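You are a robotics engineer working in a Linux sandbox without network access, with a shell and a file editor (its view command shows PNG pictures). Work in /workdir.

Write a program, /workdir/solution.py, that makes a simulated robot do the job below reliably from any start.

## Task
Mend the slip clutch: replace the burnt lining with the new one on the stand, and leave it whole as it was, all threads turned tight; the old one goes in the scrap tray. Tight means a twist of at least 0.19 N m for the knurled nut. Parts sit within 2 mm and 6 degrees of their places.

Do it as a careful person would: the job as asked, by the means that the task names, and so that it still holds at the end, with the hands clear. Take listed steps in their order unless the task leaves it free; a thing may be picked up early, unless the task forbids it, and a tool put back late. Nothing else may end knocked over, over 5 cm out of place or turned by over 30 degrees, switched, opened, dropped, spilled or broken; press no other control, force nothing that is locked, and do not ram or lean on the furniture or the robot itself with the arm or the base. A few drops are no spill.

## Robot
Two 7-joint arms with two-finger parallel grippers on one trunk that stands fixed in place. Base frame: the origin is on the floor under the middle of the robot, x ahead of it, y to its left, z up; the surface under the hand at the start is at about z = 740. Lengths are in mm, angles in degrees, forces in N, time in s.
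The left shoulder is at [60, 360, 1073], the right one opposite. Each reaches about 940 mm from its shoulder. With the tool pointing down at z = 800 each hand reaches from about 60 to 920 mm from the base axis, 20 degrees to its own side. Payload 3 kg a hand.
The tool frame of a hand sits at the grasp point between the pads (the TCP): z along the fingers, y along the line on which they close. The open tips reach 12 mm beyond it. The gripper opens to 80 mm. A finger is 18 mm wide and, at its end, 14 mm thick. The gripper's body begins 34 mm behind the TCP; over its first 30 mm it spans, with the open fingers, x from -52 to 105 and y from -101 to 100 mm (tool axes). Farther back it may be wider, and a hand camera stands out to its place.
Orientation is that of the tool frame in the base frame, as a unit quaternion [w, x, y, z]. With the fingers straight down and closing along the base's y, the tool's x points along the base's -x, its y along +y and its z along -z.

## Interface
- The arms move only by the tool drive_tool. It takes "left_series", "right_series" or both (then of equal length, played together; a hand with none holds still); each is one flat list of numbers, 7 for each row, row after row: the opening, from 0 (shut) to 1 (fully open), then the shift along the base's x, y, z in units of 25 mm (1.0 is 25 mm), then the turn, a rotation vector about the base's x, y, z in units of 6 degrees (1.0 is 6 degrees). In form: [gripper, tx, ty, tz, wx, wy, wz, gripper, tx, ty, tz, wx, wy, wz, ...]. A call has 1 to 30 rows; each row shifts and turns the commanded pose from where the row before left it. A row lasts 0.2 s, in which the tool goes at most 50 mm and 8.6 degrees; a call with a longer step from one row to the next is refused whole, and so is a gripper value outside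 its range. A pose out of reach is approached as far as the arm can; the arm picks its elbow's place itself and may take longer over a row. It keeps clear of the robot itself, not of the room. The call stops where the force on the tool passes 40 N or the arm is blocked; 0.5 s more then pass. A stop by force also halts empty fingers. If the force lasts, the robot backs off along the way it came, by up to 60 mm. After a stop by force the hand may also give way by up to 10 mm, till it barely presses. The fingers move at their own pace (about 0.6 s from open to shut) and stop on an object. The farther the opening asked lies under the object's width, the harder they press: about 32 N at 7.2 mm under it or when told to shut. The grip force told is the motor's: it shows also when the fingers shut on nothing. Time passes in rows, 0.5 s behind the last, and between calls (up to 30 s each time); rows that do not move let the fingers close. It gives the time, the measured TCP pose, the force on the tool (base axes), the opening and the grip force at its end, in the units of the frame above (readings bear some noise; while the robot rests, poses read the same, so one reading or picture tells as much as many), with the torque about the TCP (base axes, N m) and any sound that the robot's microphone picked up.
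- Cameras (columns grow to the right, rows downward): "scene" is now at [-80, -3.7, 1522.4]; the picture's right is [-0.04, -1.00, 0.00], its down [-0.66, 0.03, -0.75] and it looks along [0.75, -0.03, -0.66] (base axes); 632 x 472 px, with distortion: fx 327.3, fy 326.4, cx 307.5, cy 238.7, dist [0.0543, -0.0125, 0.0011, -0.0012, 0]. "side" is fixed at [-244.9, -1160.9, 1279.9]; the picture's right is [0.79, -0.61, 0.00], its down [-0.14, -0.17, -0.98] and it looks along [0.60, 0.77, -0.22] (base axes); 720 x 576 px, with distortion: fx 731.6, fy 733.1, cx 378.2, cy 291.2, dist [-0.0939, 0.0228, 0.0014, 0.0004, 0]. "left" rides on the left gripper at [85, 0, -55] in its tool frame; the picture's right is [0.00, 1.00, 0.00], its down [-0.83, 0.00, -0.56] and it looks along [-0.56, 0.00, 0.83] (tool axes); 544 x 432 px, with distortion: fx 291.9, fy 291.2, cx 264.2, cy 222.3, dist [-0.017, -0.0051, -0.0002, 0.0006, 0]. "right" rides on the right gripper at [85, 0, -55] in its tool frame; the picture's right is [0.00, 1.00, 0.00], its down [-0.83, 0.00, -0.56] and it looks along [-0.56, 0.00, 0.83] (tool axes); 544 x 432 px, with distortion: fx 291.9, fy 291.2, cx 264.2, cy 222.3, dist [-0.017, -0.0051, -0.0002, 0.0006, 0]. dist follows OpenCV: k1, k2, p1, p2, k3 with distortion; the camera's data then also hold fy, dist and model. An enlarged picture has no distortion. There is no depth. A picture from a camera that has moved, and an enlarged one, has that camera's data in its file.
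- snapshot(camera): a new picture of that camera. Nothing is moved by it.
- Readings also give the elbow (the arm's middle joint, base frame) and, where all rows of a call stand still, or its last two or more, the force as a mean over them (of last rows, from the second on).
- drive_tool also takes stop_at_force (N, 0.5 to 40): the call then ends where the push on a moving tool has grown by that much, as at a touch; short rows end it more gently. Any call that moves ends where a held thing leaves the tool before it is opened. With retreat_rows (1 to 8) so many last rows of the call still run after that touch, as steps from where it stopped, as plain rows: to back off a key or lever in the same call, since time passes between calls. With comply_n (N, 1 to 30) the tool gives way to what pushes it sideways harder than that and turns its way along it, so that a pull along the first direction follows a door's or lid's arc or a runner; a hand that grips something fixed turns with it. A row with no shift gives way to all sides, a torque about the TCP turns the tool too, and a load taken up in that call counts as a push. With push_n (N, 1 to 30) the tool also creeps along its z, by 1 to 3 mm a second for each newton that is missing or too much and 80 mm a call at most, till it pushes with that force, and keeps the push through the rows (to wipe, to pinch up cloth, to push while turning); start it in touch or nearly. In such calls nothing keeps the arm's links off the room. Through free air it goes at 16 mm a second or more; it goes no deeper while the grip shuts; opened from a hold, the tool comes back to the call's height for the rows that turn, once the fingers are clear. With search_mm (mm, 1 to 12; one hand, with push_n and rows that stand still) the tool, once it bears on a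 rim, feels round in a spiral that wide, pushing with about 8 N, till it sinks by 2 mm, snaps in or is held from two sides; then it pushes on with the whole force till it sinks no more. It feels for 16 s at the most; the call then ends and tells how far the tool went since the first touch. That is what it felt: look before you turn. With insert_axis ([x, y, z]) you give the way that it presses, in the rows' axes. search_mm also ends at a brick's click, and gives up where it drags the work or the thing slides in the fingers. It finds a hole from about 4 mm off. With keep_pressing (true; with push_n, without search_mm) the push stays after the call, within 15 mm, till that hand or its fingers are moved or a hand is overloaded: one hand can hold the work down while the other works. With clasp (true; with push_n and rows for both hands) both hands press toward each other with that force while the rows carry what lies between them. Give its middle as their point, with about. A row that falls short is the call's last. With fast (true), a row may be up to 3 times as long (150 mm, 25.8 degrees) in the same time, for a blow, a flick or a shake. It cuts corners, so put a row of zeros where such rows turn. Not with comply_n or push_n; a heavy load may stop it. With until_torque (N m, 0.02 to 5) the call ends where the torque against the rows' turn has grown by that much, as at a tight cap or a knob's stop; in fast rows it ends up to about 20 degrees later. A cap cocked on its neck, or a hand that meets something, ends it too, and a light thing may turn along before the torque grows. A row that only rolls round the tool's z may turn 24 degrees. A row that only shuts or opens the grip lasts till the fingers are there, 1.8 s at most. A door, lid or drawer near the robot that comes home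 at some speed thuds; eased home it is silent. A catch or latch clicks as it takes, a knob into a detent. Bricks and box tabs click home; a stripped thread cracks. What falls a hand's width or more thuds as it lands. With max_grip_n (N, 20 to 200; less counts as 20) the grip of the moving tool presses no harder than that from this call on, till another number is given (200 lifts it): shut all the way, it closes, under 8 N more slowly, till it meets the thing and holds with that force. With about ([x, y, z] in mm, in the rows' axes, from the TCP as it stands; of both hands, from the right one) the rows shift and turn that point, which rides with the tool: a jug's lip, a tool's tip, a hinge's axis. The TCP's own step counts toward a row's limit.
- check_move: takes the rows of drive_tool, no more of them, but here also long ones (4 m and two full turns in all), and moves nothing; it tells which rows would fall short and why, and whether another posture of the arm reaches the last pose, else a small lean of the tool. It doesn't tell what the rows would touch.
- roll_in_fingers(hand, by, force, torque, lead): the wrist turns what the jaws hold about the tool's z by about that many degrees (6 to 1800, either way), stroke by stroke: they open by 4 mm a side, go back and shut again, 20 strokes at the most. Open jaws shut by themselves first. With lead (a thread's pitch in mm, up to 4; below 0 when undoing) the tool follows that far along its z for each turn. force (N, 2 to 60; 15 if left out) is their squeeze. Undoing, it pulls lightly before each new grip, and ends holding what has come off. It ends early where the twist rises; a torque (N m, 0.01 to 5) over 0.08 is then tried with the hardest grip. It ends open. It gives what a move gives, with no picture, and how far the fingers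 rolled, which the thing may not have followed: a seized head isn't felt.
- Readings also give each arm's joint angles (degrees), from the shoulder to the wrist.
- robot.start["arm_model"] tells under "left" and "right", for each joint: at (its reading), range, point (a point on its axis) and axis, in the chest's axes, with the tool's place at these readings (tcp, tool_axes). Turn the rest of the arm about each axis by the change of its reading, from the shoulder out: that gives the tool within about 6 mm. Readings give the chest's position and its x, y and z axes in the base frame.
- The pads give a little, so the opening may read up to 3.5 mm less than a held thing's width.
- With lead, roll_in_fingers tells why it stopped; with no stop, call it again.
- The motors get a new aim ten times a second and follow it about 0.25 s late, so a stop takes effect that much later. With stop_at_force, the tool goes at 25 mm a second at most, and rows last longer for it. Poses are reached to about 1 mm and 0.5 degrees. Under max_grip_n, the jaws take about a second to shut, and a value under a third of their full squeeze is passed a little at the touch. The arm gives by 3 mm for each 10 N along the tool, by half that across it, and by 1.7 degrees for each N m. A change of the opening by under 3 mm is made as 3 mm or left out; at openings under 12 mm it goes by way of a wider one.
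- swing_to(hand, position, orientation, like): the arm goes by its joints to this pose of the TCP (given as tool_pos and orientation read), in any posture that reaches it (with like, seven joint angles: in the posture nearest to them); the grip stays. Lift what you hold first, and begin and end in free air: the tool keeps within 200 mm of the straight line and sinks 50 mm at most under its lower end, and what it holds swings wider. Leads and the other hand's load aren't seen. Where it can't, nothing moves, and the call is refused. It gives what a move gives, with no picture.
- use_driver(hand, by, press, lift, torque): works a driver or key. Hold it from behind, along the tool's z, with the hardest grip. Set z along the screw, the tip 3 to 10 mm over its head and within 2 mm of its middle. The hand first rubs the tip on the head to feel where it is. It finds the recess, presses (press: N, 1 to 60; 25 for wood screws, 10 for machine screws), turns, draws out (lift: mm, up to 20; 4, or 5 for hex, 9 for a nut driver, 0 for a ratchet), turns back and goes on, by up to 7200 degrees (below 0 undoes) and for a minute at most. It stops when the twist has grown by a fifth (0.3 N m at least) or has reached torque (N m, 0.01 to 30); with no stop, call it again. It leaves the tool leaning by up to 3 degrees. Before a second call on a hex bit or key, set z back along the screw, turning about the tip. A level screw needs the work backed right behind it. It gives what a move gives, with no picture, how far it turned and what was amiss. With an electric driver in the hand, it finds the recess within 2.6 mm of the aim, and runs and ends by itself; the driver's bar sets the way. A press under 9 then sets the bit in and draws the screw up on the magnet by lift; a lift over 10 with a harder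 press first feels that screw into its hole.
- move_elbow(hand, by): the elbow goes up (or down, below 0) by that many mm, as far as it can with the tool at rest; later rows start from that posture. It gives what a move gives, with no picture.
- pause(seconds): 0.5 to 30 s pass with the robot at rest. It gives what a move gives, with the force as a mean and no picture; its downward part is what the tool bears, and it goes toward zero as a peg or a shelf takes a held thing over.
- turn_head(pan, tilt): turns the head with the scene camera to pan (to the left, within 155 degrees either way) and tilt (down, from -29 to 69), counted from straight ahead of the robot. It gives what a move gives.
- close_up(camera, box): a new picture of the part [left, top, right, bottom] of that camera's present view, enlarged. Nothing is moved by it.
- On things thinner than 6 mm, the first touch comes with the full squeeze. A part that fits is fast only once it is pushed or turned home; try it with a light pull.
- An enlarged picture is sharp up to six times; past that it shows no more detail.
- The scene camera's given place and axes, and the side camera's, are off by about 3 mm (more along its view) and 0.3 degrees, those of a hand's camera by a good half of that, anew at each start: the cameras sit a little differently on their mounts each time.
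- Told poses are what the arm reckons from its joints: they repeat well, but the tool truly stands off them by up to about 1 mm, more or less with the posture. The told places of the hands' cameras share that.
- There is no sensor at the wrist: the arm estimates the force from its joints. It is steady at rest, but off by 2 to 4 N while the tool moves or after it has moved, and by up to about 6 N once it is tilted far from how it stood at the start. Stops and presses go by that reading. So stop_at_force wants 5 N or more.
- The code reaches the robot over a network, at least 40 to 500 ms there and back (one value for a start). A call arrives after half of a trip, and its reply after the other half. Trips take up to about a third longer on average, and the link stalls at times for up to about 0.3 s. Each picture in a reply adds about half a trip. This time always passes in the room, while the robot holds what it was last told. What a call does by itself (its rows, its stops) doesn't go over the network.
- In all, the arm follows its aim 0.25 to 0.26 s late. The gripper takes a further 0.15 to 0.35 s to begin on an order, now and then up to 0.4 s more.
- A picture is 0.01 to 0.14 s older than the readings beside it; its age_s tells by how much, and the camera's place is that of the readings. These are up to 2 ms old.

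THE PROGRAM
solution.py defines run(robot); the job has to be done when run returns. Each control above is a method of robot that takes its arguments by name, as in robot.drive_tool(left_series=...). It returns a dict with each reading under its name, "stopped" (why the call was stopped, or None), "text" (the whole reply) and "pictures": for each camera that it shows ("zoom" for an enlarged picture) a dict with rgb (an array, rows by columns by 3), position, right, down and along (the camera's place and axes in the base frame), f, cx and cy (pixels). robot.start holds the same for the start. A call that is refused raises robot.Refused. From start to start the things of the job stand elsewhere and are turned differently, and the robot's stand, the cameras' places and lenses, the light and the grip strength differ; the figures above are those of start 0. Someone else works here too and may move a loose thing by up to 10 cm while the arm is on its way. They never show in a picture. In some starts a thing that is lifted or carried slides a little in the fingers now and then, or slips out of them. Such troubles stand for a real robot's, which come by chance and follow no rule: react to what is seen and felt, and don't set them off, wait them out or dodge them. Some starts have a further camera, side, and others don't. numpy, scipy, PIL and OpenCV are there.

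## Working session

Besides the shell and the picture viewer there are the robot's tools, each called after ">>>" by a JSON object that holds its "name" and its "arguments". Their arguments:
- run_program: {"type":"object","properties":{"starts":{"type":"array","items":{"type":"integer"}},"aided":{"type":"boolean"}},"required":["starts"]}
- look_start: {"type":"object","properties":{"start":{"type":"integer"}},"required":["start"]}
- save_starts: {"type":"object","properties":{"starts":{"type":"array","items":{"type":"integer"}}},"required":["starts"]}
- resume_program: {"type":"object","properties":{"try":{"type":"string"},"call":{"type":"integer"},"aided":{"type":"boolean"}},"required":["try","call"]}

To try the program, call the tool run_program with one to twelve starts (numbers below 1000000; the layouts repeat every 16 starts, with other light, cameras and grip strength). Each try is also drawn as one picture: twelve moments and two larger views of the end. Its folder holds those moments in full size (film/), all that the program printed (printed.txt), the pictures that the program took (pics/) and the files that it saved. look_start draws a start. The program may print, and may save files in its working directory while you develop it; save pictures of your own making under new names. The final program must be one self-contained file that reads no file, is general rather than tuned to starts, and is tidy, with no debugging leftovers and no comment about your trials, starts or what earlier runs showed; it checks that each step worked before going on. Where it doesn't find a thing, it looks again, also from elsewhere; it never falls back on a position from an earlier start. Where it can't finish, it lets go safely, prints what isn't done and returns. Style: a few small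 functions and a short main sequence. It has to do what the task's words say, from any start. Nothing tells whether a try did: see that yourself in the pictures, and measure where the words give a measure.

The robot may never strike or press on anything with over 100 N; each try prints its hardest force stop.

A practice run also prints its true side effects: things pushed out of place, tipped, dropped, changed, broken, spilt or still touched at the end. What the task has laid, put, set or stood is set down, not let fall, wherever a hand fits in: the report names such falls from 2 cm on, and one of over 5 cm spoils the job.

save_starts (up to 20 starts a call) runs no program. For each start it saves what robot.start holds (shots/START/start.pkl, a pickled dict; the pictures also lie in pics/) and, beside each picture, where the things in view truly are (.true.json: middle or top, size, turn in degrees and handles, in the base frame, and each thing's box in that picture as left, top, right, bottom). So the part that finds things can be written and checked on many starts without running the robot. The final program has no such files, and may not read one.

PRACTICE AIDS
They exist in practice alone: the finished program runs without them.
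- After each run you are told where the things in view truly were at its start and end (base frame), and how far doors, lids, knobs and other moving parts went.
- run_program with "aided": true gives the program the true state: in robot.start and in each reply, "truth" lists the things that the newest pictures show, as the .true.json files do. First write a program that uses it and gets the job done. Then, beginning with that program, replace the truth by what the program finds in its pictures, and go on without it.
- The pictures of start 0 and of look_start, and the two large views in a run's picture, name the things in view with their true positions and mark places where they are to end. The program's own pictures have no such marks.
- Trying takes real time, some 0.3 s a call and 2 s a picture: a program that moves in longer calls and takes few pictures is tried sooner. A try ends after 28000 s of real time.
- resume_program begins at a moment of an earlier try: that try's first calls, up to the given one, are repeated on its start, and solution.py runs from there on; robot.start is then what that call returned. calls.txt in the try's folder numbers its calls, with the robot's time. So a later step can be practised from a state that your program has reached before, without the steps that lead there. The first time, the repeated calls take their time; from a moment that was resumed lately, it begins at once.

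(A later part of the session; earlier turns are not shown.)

```bash
cd /workdir && cat > summ.py <<'E'
import json,pickle,glob,sys
for s in range(16):
    d=pickle.load(open(f'shots/{s}/start.pkl','rb'))
    print('---',s,'L',d['left_tool_pos'],d['left_orientation'],'R',d['right_tool_pos'],'chest',d['chest position'],d['chest axes'][0],d['head pan, tilt'],list(d['pictures']))
    seen={}
    for f in glob.glob(f'shots/{s}/pics/*.true.json'):
        for t in json.load(open(f))['things']:
            k=(t['name'],tuple(t.get('centre',t.get('top'))))
            seen[k]=t
    for k,t in sorted(seen.items(),key=lambda kv:kv[0][1][2]):
        print('   ',k,t['size'],t['yaw'],t.get('foot_top_z'))
E
python3 summ.py
```

```text
--- 0 L [483.6, 301.2, 1112.8] [0.0, 0.0, 1.0, 0.0] R [651.6, -204.5, 1100.7] chest [-0.2, -0.1, 1073.1] [1.0, 0.0004, 0.0] [-2.5, 41.3] ['scene', 'right', 'left', 'side']
    ('scrap tray', (680.0, -110.0, 744.0)) [132.0, 92.0] -90.0 None
    ('scrap tray', (680.0, -110.0, 760.0)) [160.0, 120.0, 40.0] -90.0 [740.0, 780.0]
    ('lining', (803.0, 31.0, 769.0)) [47.0, 47.0, 6.0] -83.0 [766.0, 772.0]
    ('burnt lining', (790.0, 150.0, 793.0)) [47.0, 47.0, 6.0] -90.0 [790.0, 796.0]
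    ('clutch sprocket', (790.0, 150.0, 800.0)) [60.0, 59.0, 8.0] -90.0 [796.0, 804.0]
    ('lining', (790.0, 150.0, 807.0)) [47.0, 47.0, 6.0] -90.0 [804.0, 810.0]
    ('pressure plate', (790.0, 150.0, 814.0)) [50.0, 50.0, 8.0] -90.0 [810.0, 818.0]
    ('clutch spring', (790.0, 150.0, 830.0)) [32.0, 32.0, 24.0] -90.0 [818.0, 842.0]
    ('keyed washer', (790.0, 150.0, 845.0)) [39.0, 39.0, 6.0] -90.0 [842.0, 848.0]
    ('knurled nut', (790.0, 150.0, 857.0)) [37.0, 37.0, 16.0] -90.0 [849.0, 865.0]
--- 1 L [521.5, 329.1, 1126.1] [0.0, 0.0, 1.0, 0.0] R [644.2, -182.1, 1138.6] chest [-0.1, 0.1, 1073.0] [1.0, 0.0, 0.0] [5.3, 43.6] ['scene', 'right', 'left', 'side']
    ('scrap tray', (680.0, -110.0, 744.0)) [132.0, 92.0] -90.0 None
    ('scrap tray', (680.0, -110.0, 760.0)) [160.0, 120.0, 40.0] -90.0 [740.0, 780.0]
    ('lining', (849.0, -31.0, 769.0)) [47.0, 47.0, 6.0] -57.0 [766.0, 772.0]
    ('burnt lining', (790.0, 150.0, 793.0)) [47.0, 47.0, 6.0] -90.0 [790.0, 796.0]
    ('clutch sprocket', (790.0, 150.0, 800.0)) [60.0, 59.0, 8.0] -90.0 [796.0, 804.0]
    ('lining', (790.0, 150.0, 807.0)) [47.0, 47.0, 6.0] -90.0 [804.0, 810.0]
    ('pressure plate', (790.0, 150.0, 814.0)) [50.0, 50.0, 8.0] -90.0 [810.0, 818.0]
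    ('clutch spring', (790.0, 150.0, 830.0)) [32.0, 32.0, 24.0] -90.0 [818.0, 842.0]
    ('keyed washer', (790.0, 150.0, 845.0)) [39.0, 39.0, 6.0] -90.0 [842.0, 848.0]
    ('knurled nut', (790.0, 150.0, 857.0)) [37.0, 37.0, 16.0] -90.0 [849.0, 865.0]
--- 2 L [525.5, 230.3, 1098.7] [0.0, 0.0, 1.0, 0.0] R [529.1, -191.7, 1056.1] chest [0.1, 0.1, 1072.9] [1.0, 0.0, 0.0] [-0.1, 41.0] ['scene', 'right', 'left', 'side']
    ('scrap tray', (680.0, -160.0, 744.0)) [132.0, 92.0] -90.0 None
    ('ribbed board', (760.0, 330.0, 747.0)) [230.0, 160.0, 15.0] -90.0 [740.0, 755.0]
    ('stand', (762.0, -13.0, 757.0)) [80.0, 80.0, 34.0] -91.0 [740.0, 774.0]
    ('scrap tray', (680.0, -160.0, 760.0)) [160.0, 120.0, 40.0] -90.0 [740.0, 780.0]
    ('lining', (762.0, -13.0, 769.0)) [47.0, 47.0, 6.0] -91.0 [766.0, 772.0]
    ('burnt lining', (790.0, 100.0, 793.0)) [47.0, 47.0, 6.0] -90.0 [790.0, 796.0]
    ('clutch sprocket', (790.0, 100.0, 800.0)) [60.0, 59.0, 8.0] -90.0 [796.0, 804.0]
    ('lining', (790.0, 100.0, 807.0)) [47.0, 47.0, 6.0] -90.0 [804.0, 810.0]
    ('pressure plate', (790.0, 100.0, 814.0)) [50.0, 50.0, 8.0] -90.0 [810.0, 818.0]
    ('clutch spring', (790.0, 100.0, 830.0)) [32.0, 32.0, 24.0] -90.0 [818.0, 842.0]
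    ('keyed washer', (790.0, 100.0, 845.0)) [39.0, 39.0, 6.0] -90.0 [842.0, 848.0]
    ('knurled nut', (790.0, 100.0, 857.0)) [37.0, 37.0, 16.0] -90.0 [849.0, 865.0]
--- 3 L [637.0, 283.6, 1048.7] [0.0, 0.0, 1.0, 0.0] R [536.7, -214.8, 1124.1] chest [0.0, 0.1, 1073.1] [1.0, 0.0, 0.0] [-5.3, 42.3] ['scene', 'right', 'left', 'side']
    ('scrap tray', (680.0, -110.0, 744.0)) [132.0, 92.0] -90.0 None
    ('ribbed board', (760.0, 380.0, 747.0)) [230.0, 160.0, 15.0] -90.0 [740.0, 755.0]
    ('scrap tray', (680.0, -110.0, 760.0)) [160.0, 120.0, 40.0] -90.0 [740.0, 780.0]
    ('lining', (843.0, -59.0, 769.0)) [47.0, 47.0, 6.0] -97.0 [766.0, 772.0]
    ('burnt lining', (790.0, 150.0, 793.0)) [47.0, 47.0, 6.0] -90.0 [790.0, 796.0]
    ('clutch sprocket', (790.0, 150.0, 800.0)) [60.0, 59.0, 8.0] -90.0 [796.0, 804.0]
    ('lining', (790.0, 150.0, 807.0)) [47.0, 47.0, 6.0] -90.0 [804.0, 810.0]
    ('pressure plate', (790.0, 150.0, 814.0)) [50.0, 50.0, 8.0] -90.0 [810.0, 818.0]
    ('clutch spring', (790.0, 150.0, 830.0)) [32.0, 32.0, 24.0] -90.0 [818.0, 842.0]
    ('keyed washer', (790.0, 150.0, 845.0)) [39.0, 39.0, 6.0] -90.0 [842.0, 848.0]
    ('knurled nut', (790.0, 150.0, 857.0)) [37.0, 37.0, 16.0] -90.0 [849.0, 865.0]
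--- 4 L [458.2, 264.4, 1128.6] [-0.001, 0.0, 1.0, 0.0] R [630.3, -230.5, 1100.4] chest [0.2, 0.1, 1073.0] [1.0, 0.0004, 0.0] [-2.7, 42.5] ['scene', 'right', 'left', 'side']
    ('scrap tray', (680.0, -110.0, 744.0)) [132.0, 92.0] -90.0 None
    ('stand', (825.0, -102.0, 757.0)) [80.0, 80.0, 34.0] -121.0 [740.0, 774.0]
    ('scrap tray', (680.0, -110.0, 760.0)) [160.0, 120.0, 40.0] -90.0 [740.0, 780.0]
    ('lining', (825.0, -102.0, 769.0)) [47.0, 47.0, 6.0] -121.0 [766.0, 772.0]
    ('burnt lining', (790.0, 150.0, 793.0)) [47.0, 47.0, 6.0] -90.0 [790.0, 796.0]
    ('clutch sprocket', (790.0, 150.0, 800.0)) [60.0, 59.0, 8.0] -90.0 [796.0, 804.0]
    ('lining', (790.0, 150.0, 807.0)) [47.0, 47.0, 6.0] -90.0 [804.0, 810.0]
    ('pressure plate', (790.0, 150.0, 814.0)) [50.0, 50.0, 8.0] -90.0 [810.0, 818.0]
    ('clutch spring', (790.0, 150.0, 830.0)) [32.0, 32.0, 24.0] -90.0 [818.0, 842.0]
    ('keyed washer', (790.0, 150.0, 845.0)) [39.0, 39.0, 6.0] -90.0 [842.0, 848.0]
    ('knurled nut', (790.0, 150.0, 857.0)) [37.0, 37.0, 16.0] -90.0 [849.0, 865.0]
--- 5 L [618.8, 239.1, 1094.6] [-0.001, -0.001, 1.0, -0.001] R [609.3, -228.9, 1085.9] chest [-0.0, 0.1, 1072.9] [1.0, 0.0004, 0.0] [-20.9, 29.1] ['scene', 'right', 'left', 'side']
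    ('scrap tray', (680.0, -210.0, 744.0)) [132.0, 92.0] -90.0 None
    ('ribbed board', (760.0, 280.0, 747.0)) [230.0, 160.0, 15.0] -90.0 [740.0, 755.0]
    ('scrap tray', (680.0, -210.0, 760.0)) [160.0, 120.0, 40.0] -90.0 [740.0, 780.0]
    ('lining', (907.0, -169.0, 769.0)) [47.0, 47.0, 6.0] -67.0 [766.0, 772.0]
    ('burnt lining', (790.0, 50.0, 793.0)) [47.0, 47.0, 6.0] -90.0 [790.0, 796.0]
    ('clutch sprocket', (790.0, 50.0, 800.0)) [60.0, 59.0, 8.0] -90.0 [796.0, 804.0]
    ('lining', (790.0, 50.0, 807.0)) [47.0, 47.0, 6.0] -90.0 [804.0, 810.0]
    ('pressure plate', (790.0, 50.0, 814.0)) [50.0, 50.0, 8.0] -90.0 [810.0, 818.0]
    ('clutch spring', (790.0, 50.0, 830.0)) [32.0, 32.0, 24.0] -90.0 [818.0, 842.0]
    ('keyed washer', (790.0, 50.0, 845.0)) [39.0, 39.0, 6.0] -90.0 [842.0, 848.0]
    ('knurled nut', (790.0, 50.0, 857.0)) [37.0, 37.0, 16.0] -90.0 [849.0, 865.0]
--- 6 L [605.5, 255.3, 1105.7] [0.0, -0.001, 1.0, 0.0] R [562.5, -169.4, 1133.8] chest [-0.1, -0.0, 1072.8] [1.0, 0.0004, 0.0] [2.6, 43.2] ['scene', 'right', 'left', 'side']
    ('scrap tray', (680.0, -160.0, 744.0)) [132.0, 92.0] -90.0 None
    ('ribbed board', (760.0, 330.0, 747.0)) [230.0, 160.0, 15.0] -90.0 [740.0, 755.0]
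    ('scrap tray', (680.0, -160.0, 760.0)) [160.0, 120.0, 40.0] -90.0 [740.0, 780.0]
    ('lining', (813.0, -24.0, 769.0)) [47.0, 47.0, 6.0] -101.0 [766.0, 772.0]
    ('burnt lining', (790.0, 100.0, 793.0)) [47.0, 47.0, 6.0] -90.0 [790.0, 796.0]
    ('clutch sprocket', (790.0, 100.0, 800.0)) [60.0, 59.0, 8.0] -90.0 [796.0, 804.0]
    ('lining', (790.0, 100.0, 807.0)) [47.0, 47.0, 6.0] -90.0 [804.0, 810.0]
    ('pressure plate', (790.0, 100.0, 814.0)) [50.0, 50.0, 8.0] -90.0 [810.0, 818.0]
    ('clutch spring', (790.0, 100.0, 830.0)) [32.0, 32.0, 24.0] -90.0 [818.0, 842.0]
    ('keyed washer', (790.0, 100.0, 845.0)) [39.0, 39.0, 6.0] -90.0 [842.0, 848.0]
    ('knurled nut', (790.0, 100.0, 857.0)) [37.0, 37.0, 16.0] -90.0 [849.0, 865.0]
--- 7 L [597.8, 233.6, 1094.3] [0.0, -0.001, 1.0, 0.001] R [484.9, -202.1, 1088.2] chest [-0.2, 0.2, 1073.0] [1.0, 0.0004, 0.0] [-6.9, 30.8] ['scene', 'right', 'left', 'side']
    ('scrap tray', (680.0, -210.0, 744.0)) [132.0, 92.0] -90.0 None
    ('ribbed board', (760.0, 280.0, 747.0)) [230.0, 160.0, 15.0] -90.0 [740.0, 755.0]
    ('scrap tray', (680.0, -210.0, 760.0)) [160.0, 120.0, 40.0] -90.0 [740.0, 780.0]
    ('lining', (809.0, -127.0, 769.0)) [47.0, 47.0, 6.0] -76.0 [766.0, 772.0]
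    ('burnt lining', (790.0, 50.0, 793.0)) [47.0, 47.0, 6.0] -90.0 [790.0, 796.0]
    ('clutch sprocket', (790.0, 50.0, 800.0)) [60.0, 59.0, 8.0] -90.0 [796.0, 804.0]
    ('lining', (790.0, 50.0, 807.0)) [47.0, 47.0, 6.0] -90.0 [804.0, 810.0]
    ('pressure plate', (790.0, 50.0, 814.0)) [50.0, 50.0, 8.0] -90.0 [810.0, 818.0]
    ('clutch spring', (790.0, 50.0, 830.0)) [32.0, 32.0, 24.0] -90.0 [818.0, 842.0]
    ('keyed washer', (790.0, 50.0, 845.0)) [39.0, 39.0, 6.0] -90.0 [842.0, 848.0]
    ('knurled nut', (790.0, 50.0, 857.0)) [37.0, 37.0, 16.0] -90.0 [849.0, 865.0]
--- 8 L [631.0, 272.9, 1095.5] [0.0, 0.0, 1.0, 0.0] R [636.7, -242.9, 1045.9] chest [-0.1, -0.0, 1072.9] [1.0, 0.0004, 0.0] [-3.2, 42.8] ['scene', 'right', 'left', 'side']
    ('scrap tray', (680.0, -110.0, 744.0)) [132.0, 92.0] -90.0 None
    ('ribbed board', (760.0, 380.0, 747.0)) [230.0, 160.0, 15.0] -90.0 [740.0, 755.0]
    ('stand', (821.0, -55.0, 757.0)) [80.0, 80.0, 34.0] -98.0 [740.0, 774.0]
    ('scrap tray', (680.0, -110.0, 760.0)) [160.0, 120.0, 40.0] -90.0 [740.0, 780.0]
    ('lining', (821.0, -55.0, 769.0)) [47.0, 47.0, 6.0] -98.0 [766.0, 772.0]
    ('burnt lining', (790.0, 150.0, 793.0)) [47.0, 47.0, 6.0] -90.0 [790.0, 796.0]
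    ('clutch sprocket', (790.0, 150.0, 800.0)) [60.0, 59.0, 8.0] -90.0 [796.0, 804.0]
    ('lining', (790.0, 150.0, 807.0)) [47.0, 47.0, 6.0] -90.0 [804.0, 810.0]
    ('pressure plate', (790.0, 150.0, 814.0)) [50.0, 50.0, 8.0] -90.0 [810.0, 818.0]
    ('clutch spring', (790.0, 150.0, 830.0)) [32.0, 32.0, 24.0] -90.0 [818.0, 842.0]
    ('keyed washer', (790.0, 150.0, 845.0)) [39.0, 39.0, 6.0] -90.0 [842.0, 848.0]
    ('knurled nut', (790.0, 150.0, 857.0)) [37.0, 37.0, 16.0] -90.0 [849.0, 865.0]
--- 9 L [473.5, 277.6, 1066.2] [-0.001, -0.001, 1.0, 0.0] R [553.9, -132.2, 1117.2] chest [-0.0, -0.0, 1072.9] [1.0, 0.0, 0.0] [16.8, 33.7] ['scene', 'right', 'left', 'side']
    ('scrap tray', (680.0, -110.0, 744.0)) [132.0, 92.0] -90.0 None
    ('ribbed board', (760.0, 380.0, 747.0)) [230.0, 160.0, 15.0] -90.0 [740.0, 755.0]
    ('scrap tray', (680.0, -110.0, 760.0)) [160.0, 120.0, 40.0] -90.0 [740.0, 780.0]
    ('lining', (814.0, -74.0, 769.0)) [47.0, 47.0, 6.0] -103.0 [766.0, 772.0]
    ('burnt lining', (790.0, 150.0, 793.0)) [47.0, 47.0, 6.0] -90.0 [790.0, 796.0]
    ('clutch sprocket', (790.0, 150.0, 800.0)) [60.0, 59.0, 8.0] -90.0 [796.0, 804.0]
    ('lining', (790.0, 150.0, 807.0)) [47.0, 47.0, 6.0] -90.0 [804.0, 810.0]
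    ('pressure plate', (790.0, 150.0, 814.0)) [50.0, 50.0, 8.0] -90.0 [810.0, 818.0]
    ('clutch spring', (790.0, 150.0, 830.0)) [32.0, 32.0, 24.0] -90.0 [818.0, 842.0]
    ('keyed washer', (790.0, 150.0, 845.0)) [39.0, 39.0, 6.0] -90.0 [842.0, 848.0]
    ('knurled nut', (790.0, 150.0, 857.0)) [37.0, 37.0, 16.0] -90.0 [849.0, 865.0]
--- 10 L [579.2, 218.5, 1113.1] [0.0, 0.0, 1.0, 0.0] R [623.4, -249.4, 1050.5] chest [0.0, 0.1, 1073.2] [1.0, 0.0004, 0.0] [-0.3, 41.9] ['scene', 'right', 'left', 'side']
    ('scrap tray', (680.0, -160.0, 744.0)) [132.0, 92.0] -90.0 None
    ('ribbed board', (760.0, 330.0, 747.0)) [230.0, 160.0, 15.0] -90.0 [740.0, 755.0]
    ('stand', (791.0, -23.0, 757.0)) [80.0, 80.0, 34.0] -90.0 [740.0, 774.0]
    ('scrap tray', (680.0, -160.0, 760.0)) [160.0, 120.0, 40.0] -90.0 [740.0, 780.0]
    ('lining', (791.0, -23.0, 769.0)) [47.0, 47.0, 6.0] -90.0 [766.0, 772.0]
    ('burnt lining', (790.0, 100.0, 793.0)) [47.0, 47.0, 6.0] -90.0 [790.0, 796.0]
    ('clutch sprocket', (790.0, 100.0, 800.0)) [60.0, 59.0, 8.0] -90.0 [796.0, 804.0]
    ('lining', (790.0, 100.0, 807.0)) [47.0, 47.0, 6.0] -90.0 [804.0, 810.0]
    ('pressure plate', (790.0, 100.0, 814.0)) [50.0, 50.0, 8.0] -90.0 [810.0, 818.0]
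    ('clutch spring', (790.0, 100.0, 830.0)) [32.0, 32.0, 24.0] -90.0 [818.0, 842.0]
    ('keyed washer', (790.0, 100.0, 845.0)) [39.0, 39.0, 6.0] -90.0 [842.0, 848.0]
    ('knurled nut', (790.0, 100.0, 857.0)) [37.0, 37.0, 16.0] -90.0 [849.0, 865.0]
--- 11 L [555.2, 290.8, 1052.7] [0.0, 0.0, 1.0, 0.002] R [534.8, -160.5, 1107.8] chest [-0.1, -0.0, 1072.9] [1.0, 0.0, 0.0] [7.0, 42.5] ['scene', 'right', 'left', 'side']
    ('scrap tray', (680.0, -60.0, 744.0)) [132.0, 92.0] -90.0 None
    ('ribbed board', (760.0, 430.0, 747.0)) [230.0, 160.0, 15.0] -90.0 [740.0, 755.0]
    ('scrap tray', (680.0, -60.0, 760.0)) [160.0, 120.0, 40.0] -90.0 [740.0, 780.0]
    ('lining', (810.0, -21.0, 769.0)) [47.0, 47.0, 6.0] -86.0 [766.0, 772.0]
    ('burnt lining', (790.0, 200.0, 793.0)) [47.0, 47.0, 6.0] -90.0 [790.0, 796.0]
    ('clutch sprocket', (790.0, 200.0, 800.0)) [60.0, 59.0, 8.0] -90.0 [796.0, 804.0]
    ('lining', (790.0, 200.0, 807.0)) [47.0, 47.0, 6.0] -90.0 [804.0, 810.0]
    ('pressure plate', (790.0, 200.0, 814.0)) [50.0, 50.0, 8.0] -90.0 [810.0, 818.0]
    ('clutch spring', (790.0, 200.0, 830.0)) [32.0, 32.0, 24.0] -90.0 [818.0, 842.0]
    ('keyed washer', (790.0, 200.0, 845.0)) [39.0, 39.0, 6.0] -90.0 [842.0, 848.0]
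    ('knurled nut', (790.0, 200.0, 857.0)) [37.0, 37.0, 16.0] -90.0 [849.0, 865.0]
--- 12 L [480.3, 210.5, 1056.8] [0.0, -0.001, 1.0, 0.0] R [648.1, -229.1, 1132.1] chest [0.1, -0.2, 1073.2] [1.0, 0.0004, 0.0] [-2.0, 41.7] ['scene', 'right', 'left', 'side']
    ('scrap tray', (680.0, -160.0, 744.0)) [132.0, 92.0] -90.0 None
    ('ribbed board', (760.0, 330.0, 747.0)) [230.0, 160.0, 15.0] -90.0 [740.0, 755.0]
    ('stand', (809.0, -135.0, 757.0)) [80.0, 80.0, 34.0] -107.0 [740.0, 774.0]
    ('scrap tray', (680.0, -160.0, 760.0)) [160.0, 120.0, 40.0] -90.0 [740.0, 780.0]
    ('lining', (809.0, -135.0, 769.0)) [47.0, 47.0, 6.0] -107.0 [766.0, 772.0]
    ('burnt lining', (790.0, 100.0, 793.0)) [47.0, 47.0, 6.0] -90.0 [790.0, 796.0]
    ('clutch sprocket', (790.0, 100.0, 800.0)) [60.0, 59.0, 8.0] -90.0 [796.0, 804.0]
    ('lining', (790.0, 100.0, 807.0)) [47.0, 47.0, 6.0] -90.0 [804.0, 810.0]
    ('pressure plate', (790.0, 100.0, 814.0)) [50.0, 50.0, 8.0] -90.0 [810.0, 818.0]
    ('clutch spring', (790.0, 100.0, 830.0)) [32.0, 32.0, 24.0] -90.0 [818.0, 842.0]
    ('keyed washer', (790.0, 100.0, 845.0)) [39.0, 39.0, 6.0] -90.0 [842.0, 848.0]
    ('knurled nut', (790.0, 100.0, 857.0)) [37.0, 37.0, 16.0] -90.0 [849.0, 865.0]
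--- 13 L [585.0, 220.4, 1094.6] [-0.001, -0.001, 1.0, 0.0] R [584.8, -225.4, 1100.3] chest [0.2, -0.1, 1073.1] [1.0, 0.0004, 0.0] [-9.6, 32.4] ['scene', 'right', 'left', 'side']
    ('scrap tray', (680.0, -160.0, 744.0)) [132.0, 92.0] -90.0 None
    ('ribbed board', (760.0, 330.0, 747.0)) [230.0, 160.0, 15.0] -90.0 [740.0, 755.0]
    ('stand', (714.0, -21.0, 757.0)) [80.0, 80.0, 34.0] -89.0 [740.0, 774.0]
    ('scrap tray', (680.0, -160.0, 760.0)) [160.0, 120.0, 40.0] -90.0 [740.0, 780.0]
    ('lining', (714.0, -21.0, 769.0)) [47.0, 47.0, 6.0] -89.0 [766.0, 772.0]
    ('burnt lining', (790.0, 100.0, 793.0)) [47.0, 47.0, 6.0] -90.0 [790.0, 796.0]
    ('clutch sprocket', (790.0, 100.0, 800.0)) [60.0, 59.0, 8.0] -90.0 [796.0, 804.0]
    ('lining', (790.0, 100.0, 807.0)) [47.0, 47.0, 6.0] -90.0 [804.0, 810.0]
    ('pressure plate', (790.0, 100.0, 814.0)) [50.0, 50.0, 8.0] -90.0 [810.0, 818.0]
    ('clutch spring', (790.0, 100.0, 830.0)) [32.0, 32.0, 24.0] -90.0 [818.0, 842.0]
    ('keyed washer', (790.0, 100.0, 845.0)) [39.0, 39.0, 6.0] -90.0 [842.0, 848.0]
    ('knurled nut', (790.0, 100.0, 857.0)) [37.0, 37.0, 16.0] -90.0 [849.0, 865.0]
--- 14 L [620.0, 314.7, 1150.4] [0.0, 0.0, 1.0, 0.0] R [603.0, -213.9, 1073.1] chest [0.1, -0.0, 1072.9] [1.0, 0.0004, 0.0] [-3.2, 41.7] ['scene', 'right', 'left', 'side']
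    ('scrap tray', (680.0, -160.0, 744.0)) [132.0, 92.0] -90.0 None
    ('ribbed board', (760.0, 330.0, 747.0)) [230.0, 160.0, 15.0] -90.0 [740.0, 755.0]
    ('stand', (832.0, -137.0, 757.0)) [80.0, 80.0, 34.0] -105.0 [740.0, 774.0]
    ('scrap tray', (680.0, -160.0, 760.0)) [160.0, 120.0, 40.0] -90.0 [740.0, 780.0]
    ('lining', (832.0, -137.0, 769.0)) [47.0, 47.0, 6.0] -105.0 [766.0, 772.0]
    ('burnt lining', (790.0, 100.0, 793.0)) [47.0, 47.0, 6.0] -90.0 [790.0, 796.0]
    ('clutch sprocket', (790.0, 100.0, 800.0)) [60.0, 59.0, 8.0] -90.0 [796.0, 804.0]
    ('lining', (790.0, 100.0, 807.0)) [47.0, 47.0, 6.0] -90.0 [804.0, 810.0]
    ('pressure plate', (790.0, 100.0, 814.0)) [50.0, 50.0, 8.0] -90.0 [810.0, 818.0]
    ('clutch spring', (790.0, 100.0, 830.0)) [32.0, 32.0, 24.0] -90.0 [818.0, 842.0]
    ('keyed washer', (790.0, 100.0, 845.0)) [39.0, 39.0, 6.0] -90.0 [842.0, 848.0]
    ('knurled nut', (790.0, 100.0, 857.0)) [37.0, 37.0, 16.0] -90.0 [849.0, 865.0]
--- 15 L [504.7, 168.3, 1144.4] [0.0, 0.0, 1.0, 0.0] R [632.2, -224.0, 1051.1] chest [0.0, -0.1, 1073.0] [1.0, 0.0004, 0.0] [-8.6, 41.7] ['scene', 'right', 'left', 'side']
    ('scrap tray', (680.0, -210.0, 744.0)) [132.0, 92.0] -90.0 None
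    ('stand', (838.0, -132.0, 757.0)) [80.0, 80.0, 34.0] -92.0 [740.0, 774.0]
    ('scrap tray', (680.0, -210.0, 760.0)) [160.0, 120.0, 40.0] -90.0 [740.0, 780.0]
    ('lining', (838.0, -132.0, 769.0)) [47.0, 47.0, 6.0] -92.0 [766.0, 772.0]
    ('burnt lining', (790.0, 50.0, 793.0)) [47.0, 47.0, 6.0] -90.0 [790.0, 796.0]
    ('clutch sprocket', (790.0, 50.0, 800.0)) [60.0, 59.0, 8.0] -90.0 [796.0, 804.0]
    ('lining', (790.0, 50.0, 807.0)) [47.0, 47.0, 6.0] -90.0 [804.0, 810.0]
    ('pressure plate', (790.0, 50.0, 814.0)) [50.0, 50.0, 8.0] -90.0 [810.0, 818.0]
    ('clutch spring', (790.0, 50.0, 830.0)) [32.0, 32.0, 24.0] -90.0 [818.0, 842.0]
    ('keyed washer', (790.0, 50.0, 845.0)) [39.0, 39.0, 6.0] -90.0 [842.0, 848.0]
    ('knurled nut', (790.0, 50.0, 857.0)) [37.0, 37.0, 16.0] -90.0 [849.0, 865.0]
```

```bash
cd /workdir && python3 -c "
from PIL import Image
for k in range(2):
  W=Image.new('RGB',(632*3,472*3))
  for i in range(8):
    W.paste(Image.open(f'shots/{k*8+i}/pics/000_scene.png'),((i%3)*632,(i//3)*472))
  W.save(f'/tmp/m{k}.png')
"
```

```text
(no output)
```

View /tmp/m0.png

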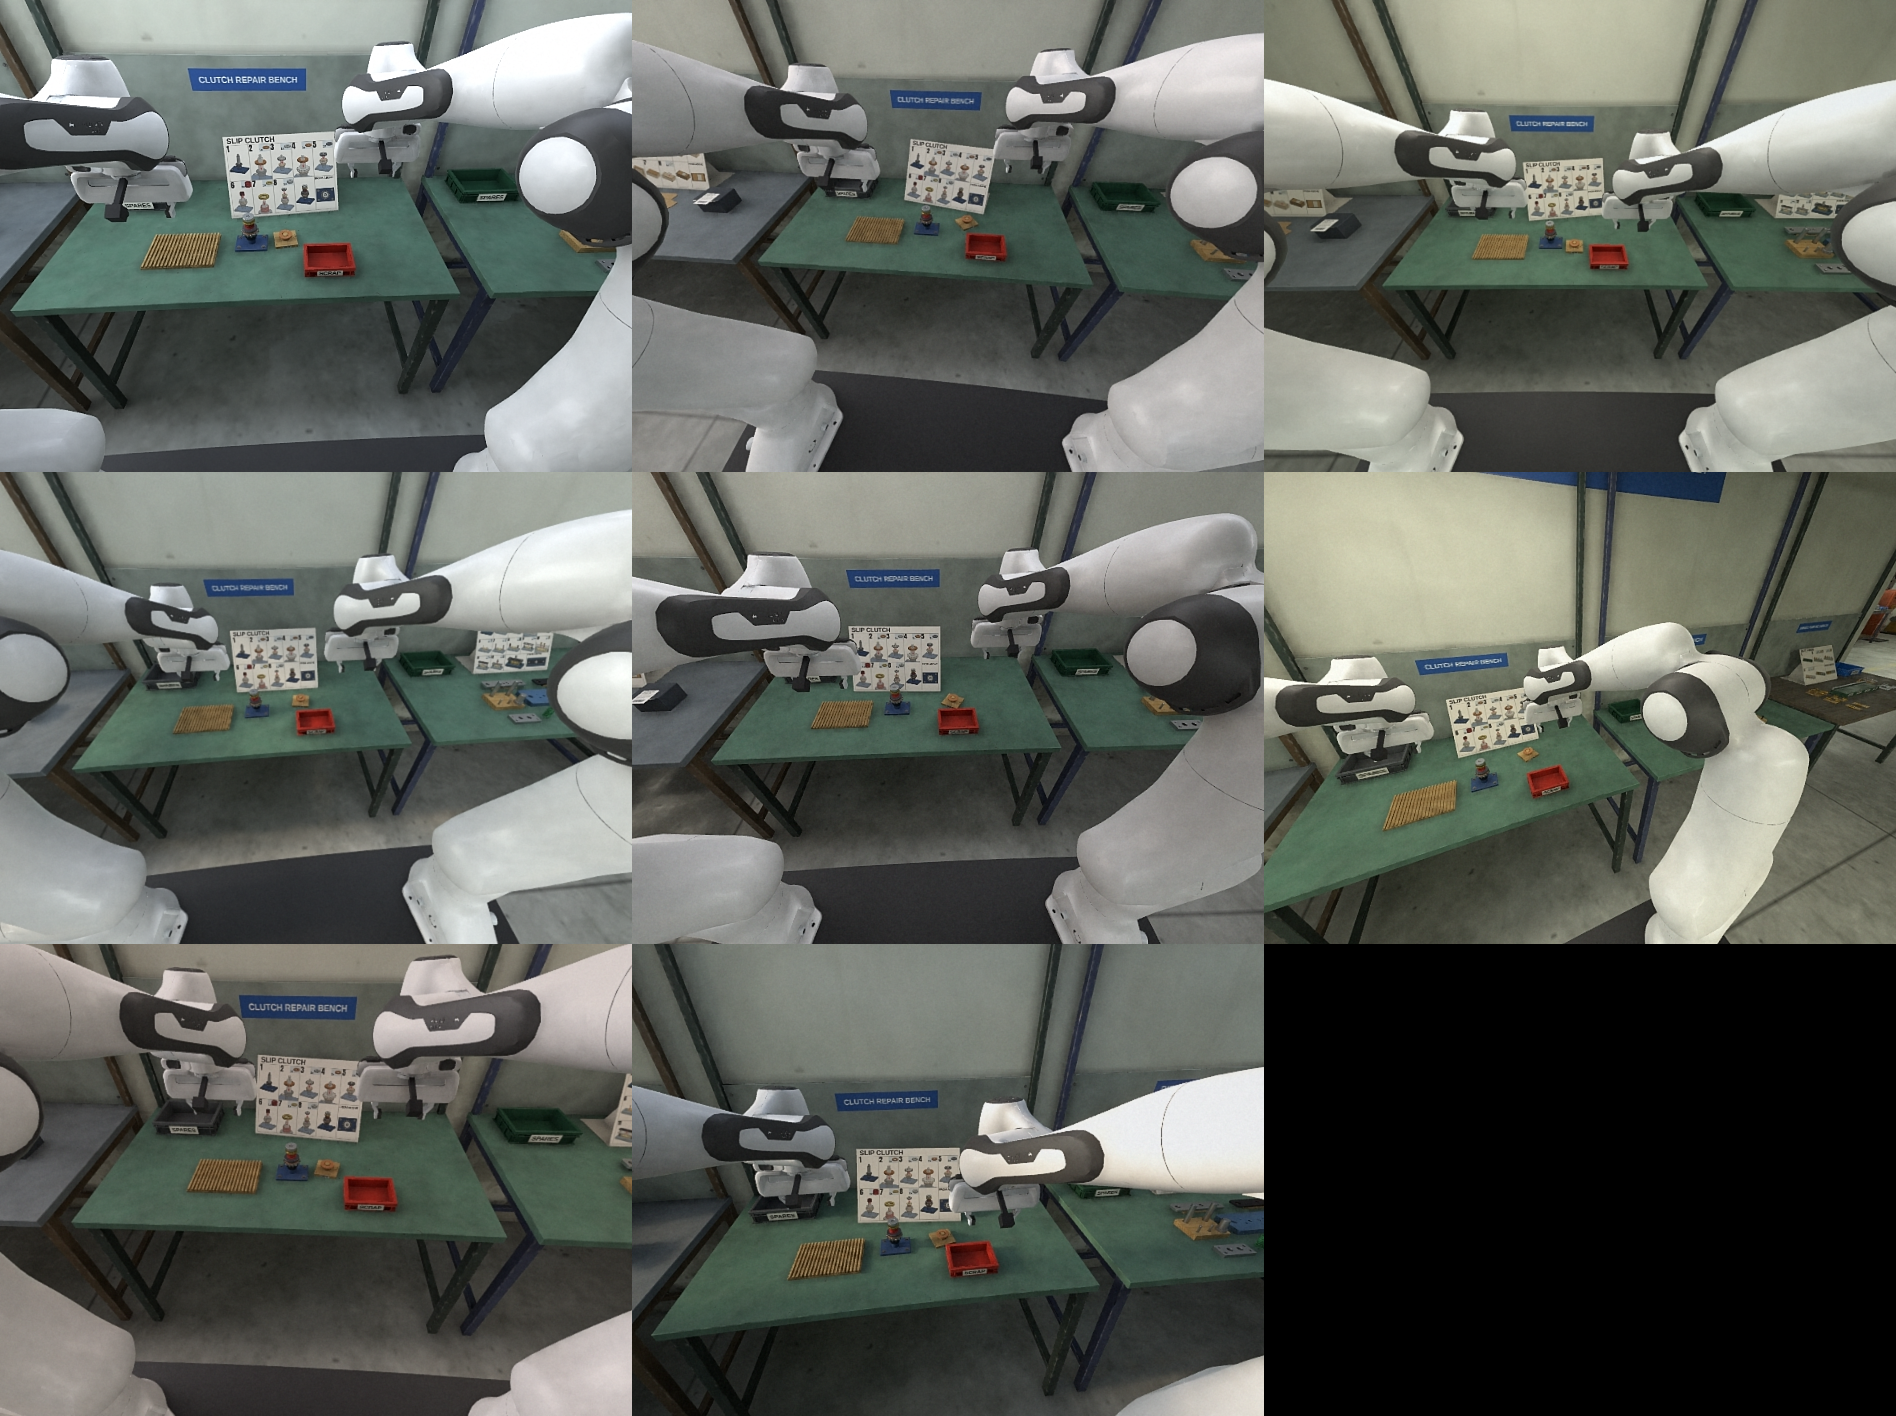

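```bash
cd /workdir && mkdir -p dev && cat > dev/base.py <<'E'
import numpy as np, cv2, pickle
from scipy.spatial.transform import Rotation as Rot

DOWN = Rot.from_quat([0, 1, 0, 0])
def ori(yaw=0.0, pitch=0.0):
    return Rot.from_euler('z', yaw, degrees=True) * Rot.from_euler('y', pitch, degrees=True) * DOWN

class Hand:
    def __init__(s, robot, side):
        s.robot, s.side = robot, side
        s.take(robot.start)
        s.p, s.R = s.pos.copy(), s.rot
        s.g = s.gap / 80
    def take(s, r):
        s.r = r
        k = s.side + '_'
        s.pos = np.array(r[k + 'tool_pos']); w, x, y, z = r[k + 'orientation']
        s.rot = Rot.from_quat([x, y, z, w]); s.gap = r[k + 'finger_gap']
        s.f = np.array(r[k + 'ft_force']); s.tq = np.array(r[k + 'wrist_torque'])
        return r
    def show(s, tag=''):
        e = (s.rot * DOWN.inv()).as_euler('xyz', degrees=True)
        print(tag, 't', s.r['clock'], 'pos', s.pos, 'e', e.round(2), 'gap', s.gap, s.r[s.side + '_grip_force'], 'f', s.f, 'tq', s.tq, s.r['stopped'])
    def rows(s, rows, **kw):
        return s.take(s.robot.drive_tool(**{s.side + '_series': [float(v) for r in rows for v in r]}, **kw))
    def go(s, p=None, R=None, step=40, still=0, **kw):
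        p = s.pos if p is None else np.array(p, float)
        R = s.rot if R is None else R
        d = p - s.pos; w = (R * s.rot.inv()).as_rotvec(degrees=True)
        n = int(max(1, np.ceil(np.linalg.norm(d) / step), np.ceil(np.linalg.norm(w) / 8)))
        rows = [[s.g, *(d / n / 25), *(w / n / 6)]] * n + [[s.g, 0, 0, 0, 0, 0, 0]] * still
        for i in range(0, len(rows), 30):
            r = s.rows(rows[i:i + 30], **kw)
            if r['stopped']: break
        return r
    def grip(s, mm, **kw):
        s.g = mm / 80
        return s.rows([[s.g, 0, 0, 0, 0, 0, 0]] * 2, **kw)

def project(pic, P):
    P = np.atleast_2d(np.array(P, float)) - pic['position']
    z = P @ pic['along']; x = P @ pic['right'] / z; y = P @ pic['down'] / z
    k1, k2, p1, p2, k3 = pic.get('dist', np.zeros(5))
    r2 = x * x + y * y; k = 1 + k1 * r2 + k2 * r2 ** 2 + k3 * r2 ** 3
    u = x * k + 2 * p1 * x * y + p2 * (r2 + 2 * x * x); v = y * k + p1 * (r2 + 2 * y * y) + 2 * p2 * x * y
    return np.c_[pic['f'] * u + pic['cx'], pic.get('fy', pic['f']) * v + pic['cy']]

def keep(name, pic):
    pickle.dump(pic, open(name + '.pkl', 'wb'))
E
cat > dev/e1.py <<'E'
def run(robot):
    L = Hand(robot, 'left')
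    r = robot.close_up(camera='scene', box=[220, 125, 345, 220]); print(r['text']); print({k:(v if k!='rgb' else v.shape) for k,v in r['pictures']['zoom'].items()}, list(r))
    r = L.go([790, 150, 920], ori(0)); print(r['text']); print(list(r), list(r['pictures']))
    def z(P, h):
        pic = robot.snapshot(camera='left')['pictures']['left']
        u, v = project(pic, P)[0]
        r = robot.close_up(camera='left', box=[int(u - h*1.26), int(v - h), int(u + h*1.26), int(v + h)])
        print({k:(v if k!='rgb' else v.shape) for k,v in r['pictures']['zoom'].items()}, r.get('clock'))
    z([790, 150, 840], 70)
    L.go([735, 150, 900], ori(0)); L.show()
    L.go([700, 150, 860], ori(0, -25)); L.show()
    z([790, 150, 820], 110)
    z([790, 150, 805], 45)
    z([790, 150, 850], 45)
    L.go([700, 150, 930], ori(0)); L.show()
    L.go([803, 31, 930], ori(0)); L.show()
    L.go([803, 31, 860], ori(0)); L.show()
    z([803, 31, 765], 90)
    L.go([803, 31, 930], ori(0)); L.show()
    L.go([760, 380, 930], ori(0)); L.show()
    L.go([740, 380, 820], ori(0)); L.show()
    z([690, 380, 750], 90)
    L.go([740, 150, 1000], ori(0)); L.show()
    L.go([830, 50, 1050], ori(0, -25)); L.show()
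    robot.snapshot(camera='left')
E
cat dev/base.py dev/e1.py > solution.py
```

```text
(no output)
```

>>> {"name": "run_program", "arguments": {"starts": [0], "aided": true}}

```text
start 0: the program ran to its end; ended at 24 s after 25 calls; force stops 0; side effects: none; picture: runs/002_start0/film.png
truly, at the start (base frame, mm): lining middle [803.0, 31.0, 769.0], turned -83.0 degrees; clutch sprocket middle [790.0, 150.0, 800.0], turned -90.0 degrees; lining middle [790.0, 150.0, 807.0], turned -90.0 degrees; pressure plate middle [790.0, 150.0, 814.0], turned -90.0 degrees; clutch spring middle [790.0, 150.0, 830.0], turned -90.0 degrees; keyed washer middle [790.0, 150.0, 845.0], turned -90.0 degrees; knurled nut middle [790.0, 150.0, 857.0], turned -90.0 degrees; burnt lining middle [790.0, 150.0, 793.0], turned -90.0 degrees; scrap tray top [680.0, -110.0, 744.0], turned -90.0 degrees; scrap tray middle [680.0, -110.0, 760.0], turned -90.0 degrees
truly, at the end (base frame, mm): lining middle [803.0, 31.0, 769.0], turned -83.0 degrees; clutch sprocket middle [790.0, 150.0, 800.0], turned -90.0 degrees; lining middle [790.0, 150.0, 807.0], turned -90.0 degrees; pressure plate middle [790.0, 150.0, 814.0], turned -90.0 degrees; clutch spring middle [790.0, 150.0, 830.0], turned -90.0 degrees; keyed washer middle [790.0, 150.0, 845.0], turned -90.0 degrees; knurled nut middle [790.0, 150.0, 857.0], turned -90.0 degrees; burnt lining middle [790.0, 150.0, 793.0], turned -90.0 degrees; scrap tray top [680.0, -110.0, 744.0], turned -90.0 degrees; stand middle [803.0, 31.0, 757.0], turned -83.0 degrees; slip clutch leaflet middle [1053.0, 39.0, 873.0], turned -85.0 degrees; scrap tray middle [680.0, -110.0, 760.0], turned -90.0 degrees
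 894.6, 'cx': 283.5, 'cy': 252.4, 'age_s': 0.039, 'rgb': (435, 544, 3)} None
 t 5.9 pos [735.1 149.4 899.9] e [-0.11  0.    0.  ] gap 79.9 0.0 f [-1.3  0.2  0. ] tq [-0.01 -0.2   0.03] None
 t 7.4 pos [700.  149.6 860.8] e [  0.04 -24.82   0.34] gap 79.9 0.1 f [-0.2  1.1 -0.4] tq [-0.09  0.13  0.02] None
{'position': array([599.1, 149.7, 873.8]), 'right': array([-0.0047,  1.    ,  0.0017]), 'down': array([0.5157, 0.001 , 0.8568]), 'along': array([ 0.8567,  0.0049, -0.5157]), 'f': 565.4, 'cx': 273.7, 'cy': 66.1, 'age_s': 0.042, 'rgb': (435, 544, 3)} None
{'position': array([599.4, 149.6, 874.5]), 'right': array([-0.0047,  1.    ,  0.0016]), 'down': array([0.5156, 0.0012, 0.8567]), 'along': array([ 0.8567,  0.0049, -0.5156]), 'f': 1388.7, 'cx': 277.8, 'cy': -49.0, 'age_s': 0.023, 'rgb': (435, 544, 3)} None
{'position': array([599.4, 149.6, 874.6]), 'right': array([-0.0047,  1.    ,  0.0016]), 'down': array([0.5157, 0.0011, 0.8567]), 'along': array([ 0.8567,  0.0049, -0.5157]), 'f': 1381.4, 'cx': 278.0, 'cy': -387.3, 'age_s': 0.024, 'rgb': (435, 544, 3)} None
 t 10.5 pos [699.5 149.8 929.1] e [ 0.23 -0.23 -0.46] gap 79.9 0.0 f [-0.8  0.  -0.3] tq [ 0.06 -0.02 -0.08] None
 t 12.4 pos [796.9  36.6 929.6] e [-0.34  0.11  0.11] gap 79.9 0.1 f [-0.9  0.6  1.4] tq [-0.06  0.01  0.02] None
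 t 13.5 pos [798.9  35.2 894.5] e [-0.11  0.    0.11] gap 79.9 0.1 f [-0.7 -0.1 -0.2] tq [ 0.14 -0.04 -0.06] None
{'position': array([713.4,  36.3, 950.2]), 'right': array([-7.0e-04,  1.0e+00, -3.5e-03]), 'down': array([0.8262, 0.0026, 0.5633]), 'along': array([ 0.5633, -0.0025, -0.8262]), 'f': 697.8, 'cx': 289.7, 'cy': 322.2, 'age_s': 0.05, 'rgb': (435, 544, 3)} None
 t 14.8 pos [798.1  35.5 906.3] e [-0.11  0.    0.11] gap 79.9 0.0 f [-0.4  0.3 -0.9] tq [0.1  0.01 0.16] None
 t 17.6 pos [759.8 379.5 930.4] e [-0.34 -0.23  0.  ] gap 79.9 0.0 f [ 0.  -0.7  1.4] tq [ 0.1  -0.13  0.06] None
 t 18.9 pos [740.2 380.1 821.1] e [ 0.46 -0.11 -0.  ] gap 79.9 0.0 f [-1.1  0.9  0.8] tq [ 0.07 -0.01 -0.08] None
{'position': array([654.7, 380.7, 874.9]), 'right': array([-3.e-04,  1.e+00,  6.e-03]), 'down': array([ 0.827 , -0.0031,  0.5622]), 'along': array([ 0.5622,  0.005 , -0.827 ]), 'f': 694.6, 'cx': 282.5, 'cy': 450.0, 'age_s': 0.056, 'rgb': (435, 544, 3)} None
 t 21.7 pos [740.  150.5 998.8] e [0.12 0.34 0.23] gap 79.9 0.0 f [-1.1  1.1  0.9] tq [-0.07 -0.2  -0.11] None
 t 24.0 pos [ 830.1   50.1 1050.6] e [  0.15 -25.18  -0.15] gap 79.9 0.1 f [-1.7  1.1 -0.4] tq [-0.08 -0.06  0.02] None
```

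```bash
cd /workdir && ls runs/002_start0 runs/002_start0/pics | grep -v json | tr '\n' ' '; head -c 3500 runs/002_start0/printed.txt; cut -c1-200 runs/002_start0/calls.txt | head -30
```

```text
runs/002_start0: calls.txt film film.png pics printed.txt solution.py  runs/002_start0/pics: 000_left.png 000_right.png 000_scene.png 000_side.png 001_zoom.png 003_left.png 004_zoom.png 008_left.png 009_zoom.png 010_left.png 011_zoom.png 012_left.png 013_zoom.png 018_left.png 019_zoom.png 024_left.png 025_zoom.png 029_left.png 4.99 times; it has an f, cx and cy of its own
{'position': array([ -80. ,   -3.7, 1522.4]), 'right': array([-0.0438, -0.999 ,  0.    ]), 'down': array([-0.6593,  0.0289, -0.7514]), 'along': array([ 0.7506, -0.0329, -0.6599]), 'f': 1632.4, 'cx': 439.7, 'cy': 565.6, 'age_s': 0.043, 'rgb': (472, 632, 3)} ['stopped', 'text', '4.99 times; it has an f, cx and cy of its own', 'truth', 'pictures']
clock: 3.6
left_tool_pos: [790.3, 151.0, 919.8]
left_orientation: [0.0, 0.0, 1.0, -0.001]
left_ft_force: [-1.4, 0.5, 0.8]
left_wrist_torque: [-0.1, -0.09, 0.0]
left_finger_gap: 79.9
left_grip_force: 0.0
left_joint angles: [11.3, 48.4, 7.0, 67.9, -5.8, 64.0, 18.6]
left_elbow: [343.1, 292.9, 1221.0]
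right_tool_pos: [651.9, -204.5, 1101.0]
right_orientation: [0.0, -0.001, 1.0, 0.0]
right_ft_force: [-0.3, 0.0, -0.2]
right_wrist_torque: [0.01, -0.02, -0.05]
right_finger_gap: 79.9
right_grip_force: 0.1
right_joint angles: [10.5, 10.0, 4.6, 101.2, -0.8, 68.8, 15.2]
right_elbow: [192.1, -328.9, 1369.9]
left joints allow a turn about the tool's z of: [240.0, -110.0]
chest position: [-0.2, -0.1, 1073.1]
chest axes: [[1.0, 0.0, 0.0], [0.0, 1.0, 0.0], [0.0, 0.0, 1.0]]
head pan, tilt: [-2.5, 41.3]
['stopped', 'text', 'clock', 'left_tool_pos', 'left_orientation', 'left_ft_force', 'left_wrist_torque', 'left_finger_gap', 'left_grip_force', 'left_joint angles', 'left_elbow', 'right_tool_pos', 'right_orientation', 'right_ft_force', 'right_wrist_torque', 'right_finger_gap', 'right_grip_force', 'right_joint angles', 'right_elbow', "left joints allow a turn about the tool's z of", 'chest position', 'chest axes', 'head pan, tilt', 'truth', 'pictures'] []
{'position': array([705. , 152. , 975.2]), 'right': array([ 6.0e-04,  1.0e+00, -1.8e-03]), 'down': array([8.269e-01, 5.000e-04, 5.623e-01]), 'along': array([ 0.5623, -0.0019, -0.8269]), 'f': 894.6, 'cx': 283.5, 'cy': 252.4, 'age_s': 0.039, 'rgb': (435, 544, 3)} None
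 t 5.9 pos [735.1 149.4 899.9] e [-0.11  0.    0.  ] gap 79.9 0.0 f [-1.3  0.2  0. ] tq [-0.01 -0.2   0.03] None
 t 7.4 pos [700.  149.6 860.8] e [  0.04 -24.82   0.34] gap 79.9 0.1 f [-0.2  1.1 -0.4] tq [-0.09  0.13  0.02] None
{'position': array([599.1, 149.7, 873.8]), 'right': array([-0.0047,  1.    ,  0.0017]), 'down': array([0.5157, 0.001 , 0.8568]), 'along': array([ 0.8567,  0.0049, -0.5157]), 'f': 565.4, 'cx': 273.7, 'cy': 66.1, 'age_s': 0.042, 'rgb': (435, 544, 3)} None
{'position': array([599.4, 149.6, 874.5]), 'right': array([-0.0047,  1.    ,  0.0016]), 'down': array([0.5156, 0.0012, 0.8567]), 'along': array([ 0.8567,  0.0049, -0.5156]), 'f': 1388.7, 'cx': 277.8, 'cy': -49.0, 'age_s': 0.023, 'rgb': (435, 544, 3)} None
{'position': array([599.4, 149.6, 874.6]), 'right': array([-0.0047,  1.    ,  0.0016]), 'down': array([0.5157, 0.0011, 0.8567]), 'along': array([ 0.8567,  0.0049, -0.5157]), 'f': 1381.4, 'cx': 278.0, 'cy': -387.3, 'age_s': 0.024, 'rgb': (435, 544, 3)} None
 t 10.5 pos [699.5 149.8 929.1] e [ 0.23 -0.23 -0.46] gap 79.9 0.0 f [-0.8  0.  -0.3] tq [ 0.06 -0.02 -0.08] None
 t 12.4 pos [796.9  36.6 929.6] e [-0.34  0.11  0.11] gap 79.9 0.1 f [-0.9  0.6  1.4] tq [-0.06  0.01  0.02] None
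 t 13.5 pos [798.9  35.2 894.5] e [-0.11  0.    0.11] gap 79.9 0.1 f [-0.7 -0.1 -0.2] tq [ 0.14 -0.04 -0.06] None
{'position': array([713.4,  36.3, 950.2]), 'right': array([-7.0e-04,  1.0e+00, -3.5e-03]), 'down': array([0.8262, 0.0026, 0.5633]), 'along': array([ 0.5633, -0.0025, -0.8262]), 'f': 697.8, 'cx': 289.7, 'cy': 322.2, 'age_s': 0.05, 'rgb': (435, 544, 31 0.1 s close_up
2 3.6 s drive_tool
3 3.8 s snapshot
4 4.0 s close_up
5 5.9 s drive_tool
6 7.4 s drive_tool
7 7.6 s snapshot
8 7.9 s close_up
9 8.1 s snapshot
10 8.4 s close_up
11 8.7 s snapshot
12 8.9 s close_up
13 10.5 s drive_tool
14 12.4 s drive_tool
15 13.5 s drive_tool
16 13.7 s snapshot
17 13.9 s close_up
18 14.8 s drive_tool
19 17.6 s drive_tool
20 18.9 s drive_tool
21 19.1 s snapshot
22 19.3 s close_up
23 21.7 s drive_tool
24 24.0 s drive_tool
25 24.2 s snapshot
```

```bash
cd /workdir && cat > dev/mont.py <<'E'
import sys
from PIL import Image, ImageDraw
out, cols = sys.argv[1], int(sys.argv[2])
fs = sys.argv[3:]
sc = 1.0
if fs[0].replace('.','').isdigit(): sc = float(fs.pop(0))
ims = [Image.open(f).convert('RGB') for f in fs]
ims = [i.resize((int(i.width*sc), int(i.height*sc)), Image.LANCZOS) for i in ims]
w = max(i.width for i in ims); h = max(i.height for i in ims)
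W = Image.new('RGB', (w*cols, h*((len(ims)+cols-1)//cols)))
for k, i in enumerate(ims):
    ImageDraw.Draw(i).text((3, 3), fs[k].split('/')[-1], fill=(255, 255, 0))
    W.paste(i, ((k % cols)*w, (k//cols)*h))
W.save(out)
E
cd runs/002_start0/pics; python3 /workdir/dev/mont.py /tmp/m.png 3 004_zoom.png 009_zoom.png 011_zoom.png 013_zoom.png 019_zoom.png 025_zoom.png 024_left.png 029_left.png 001_zoom.png
```

```text
(no output)
```

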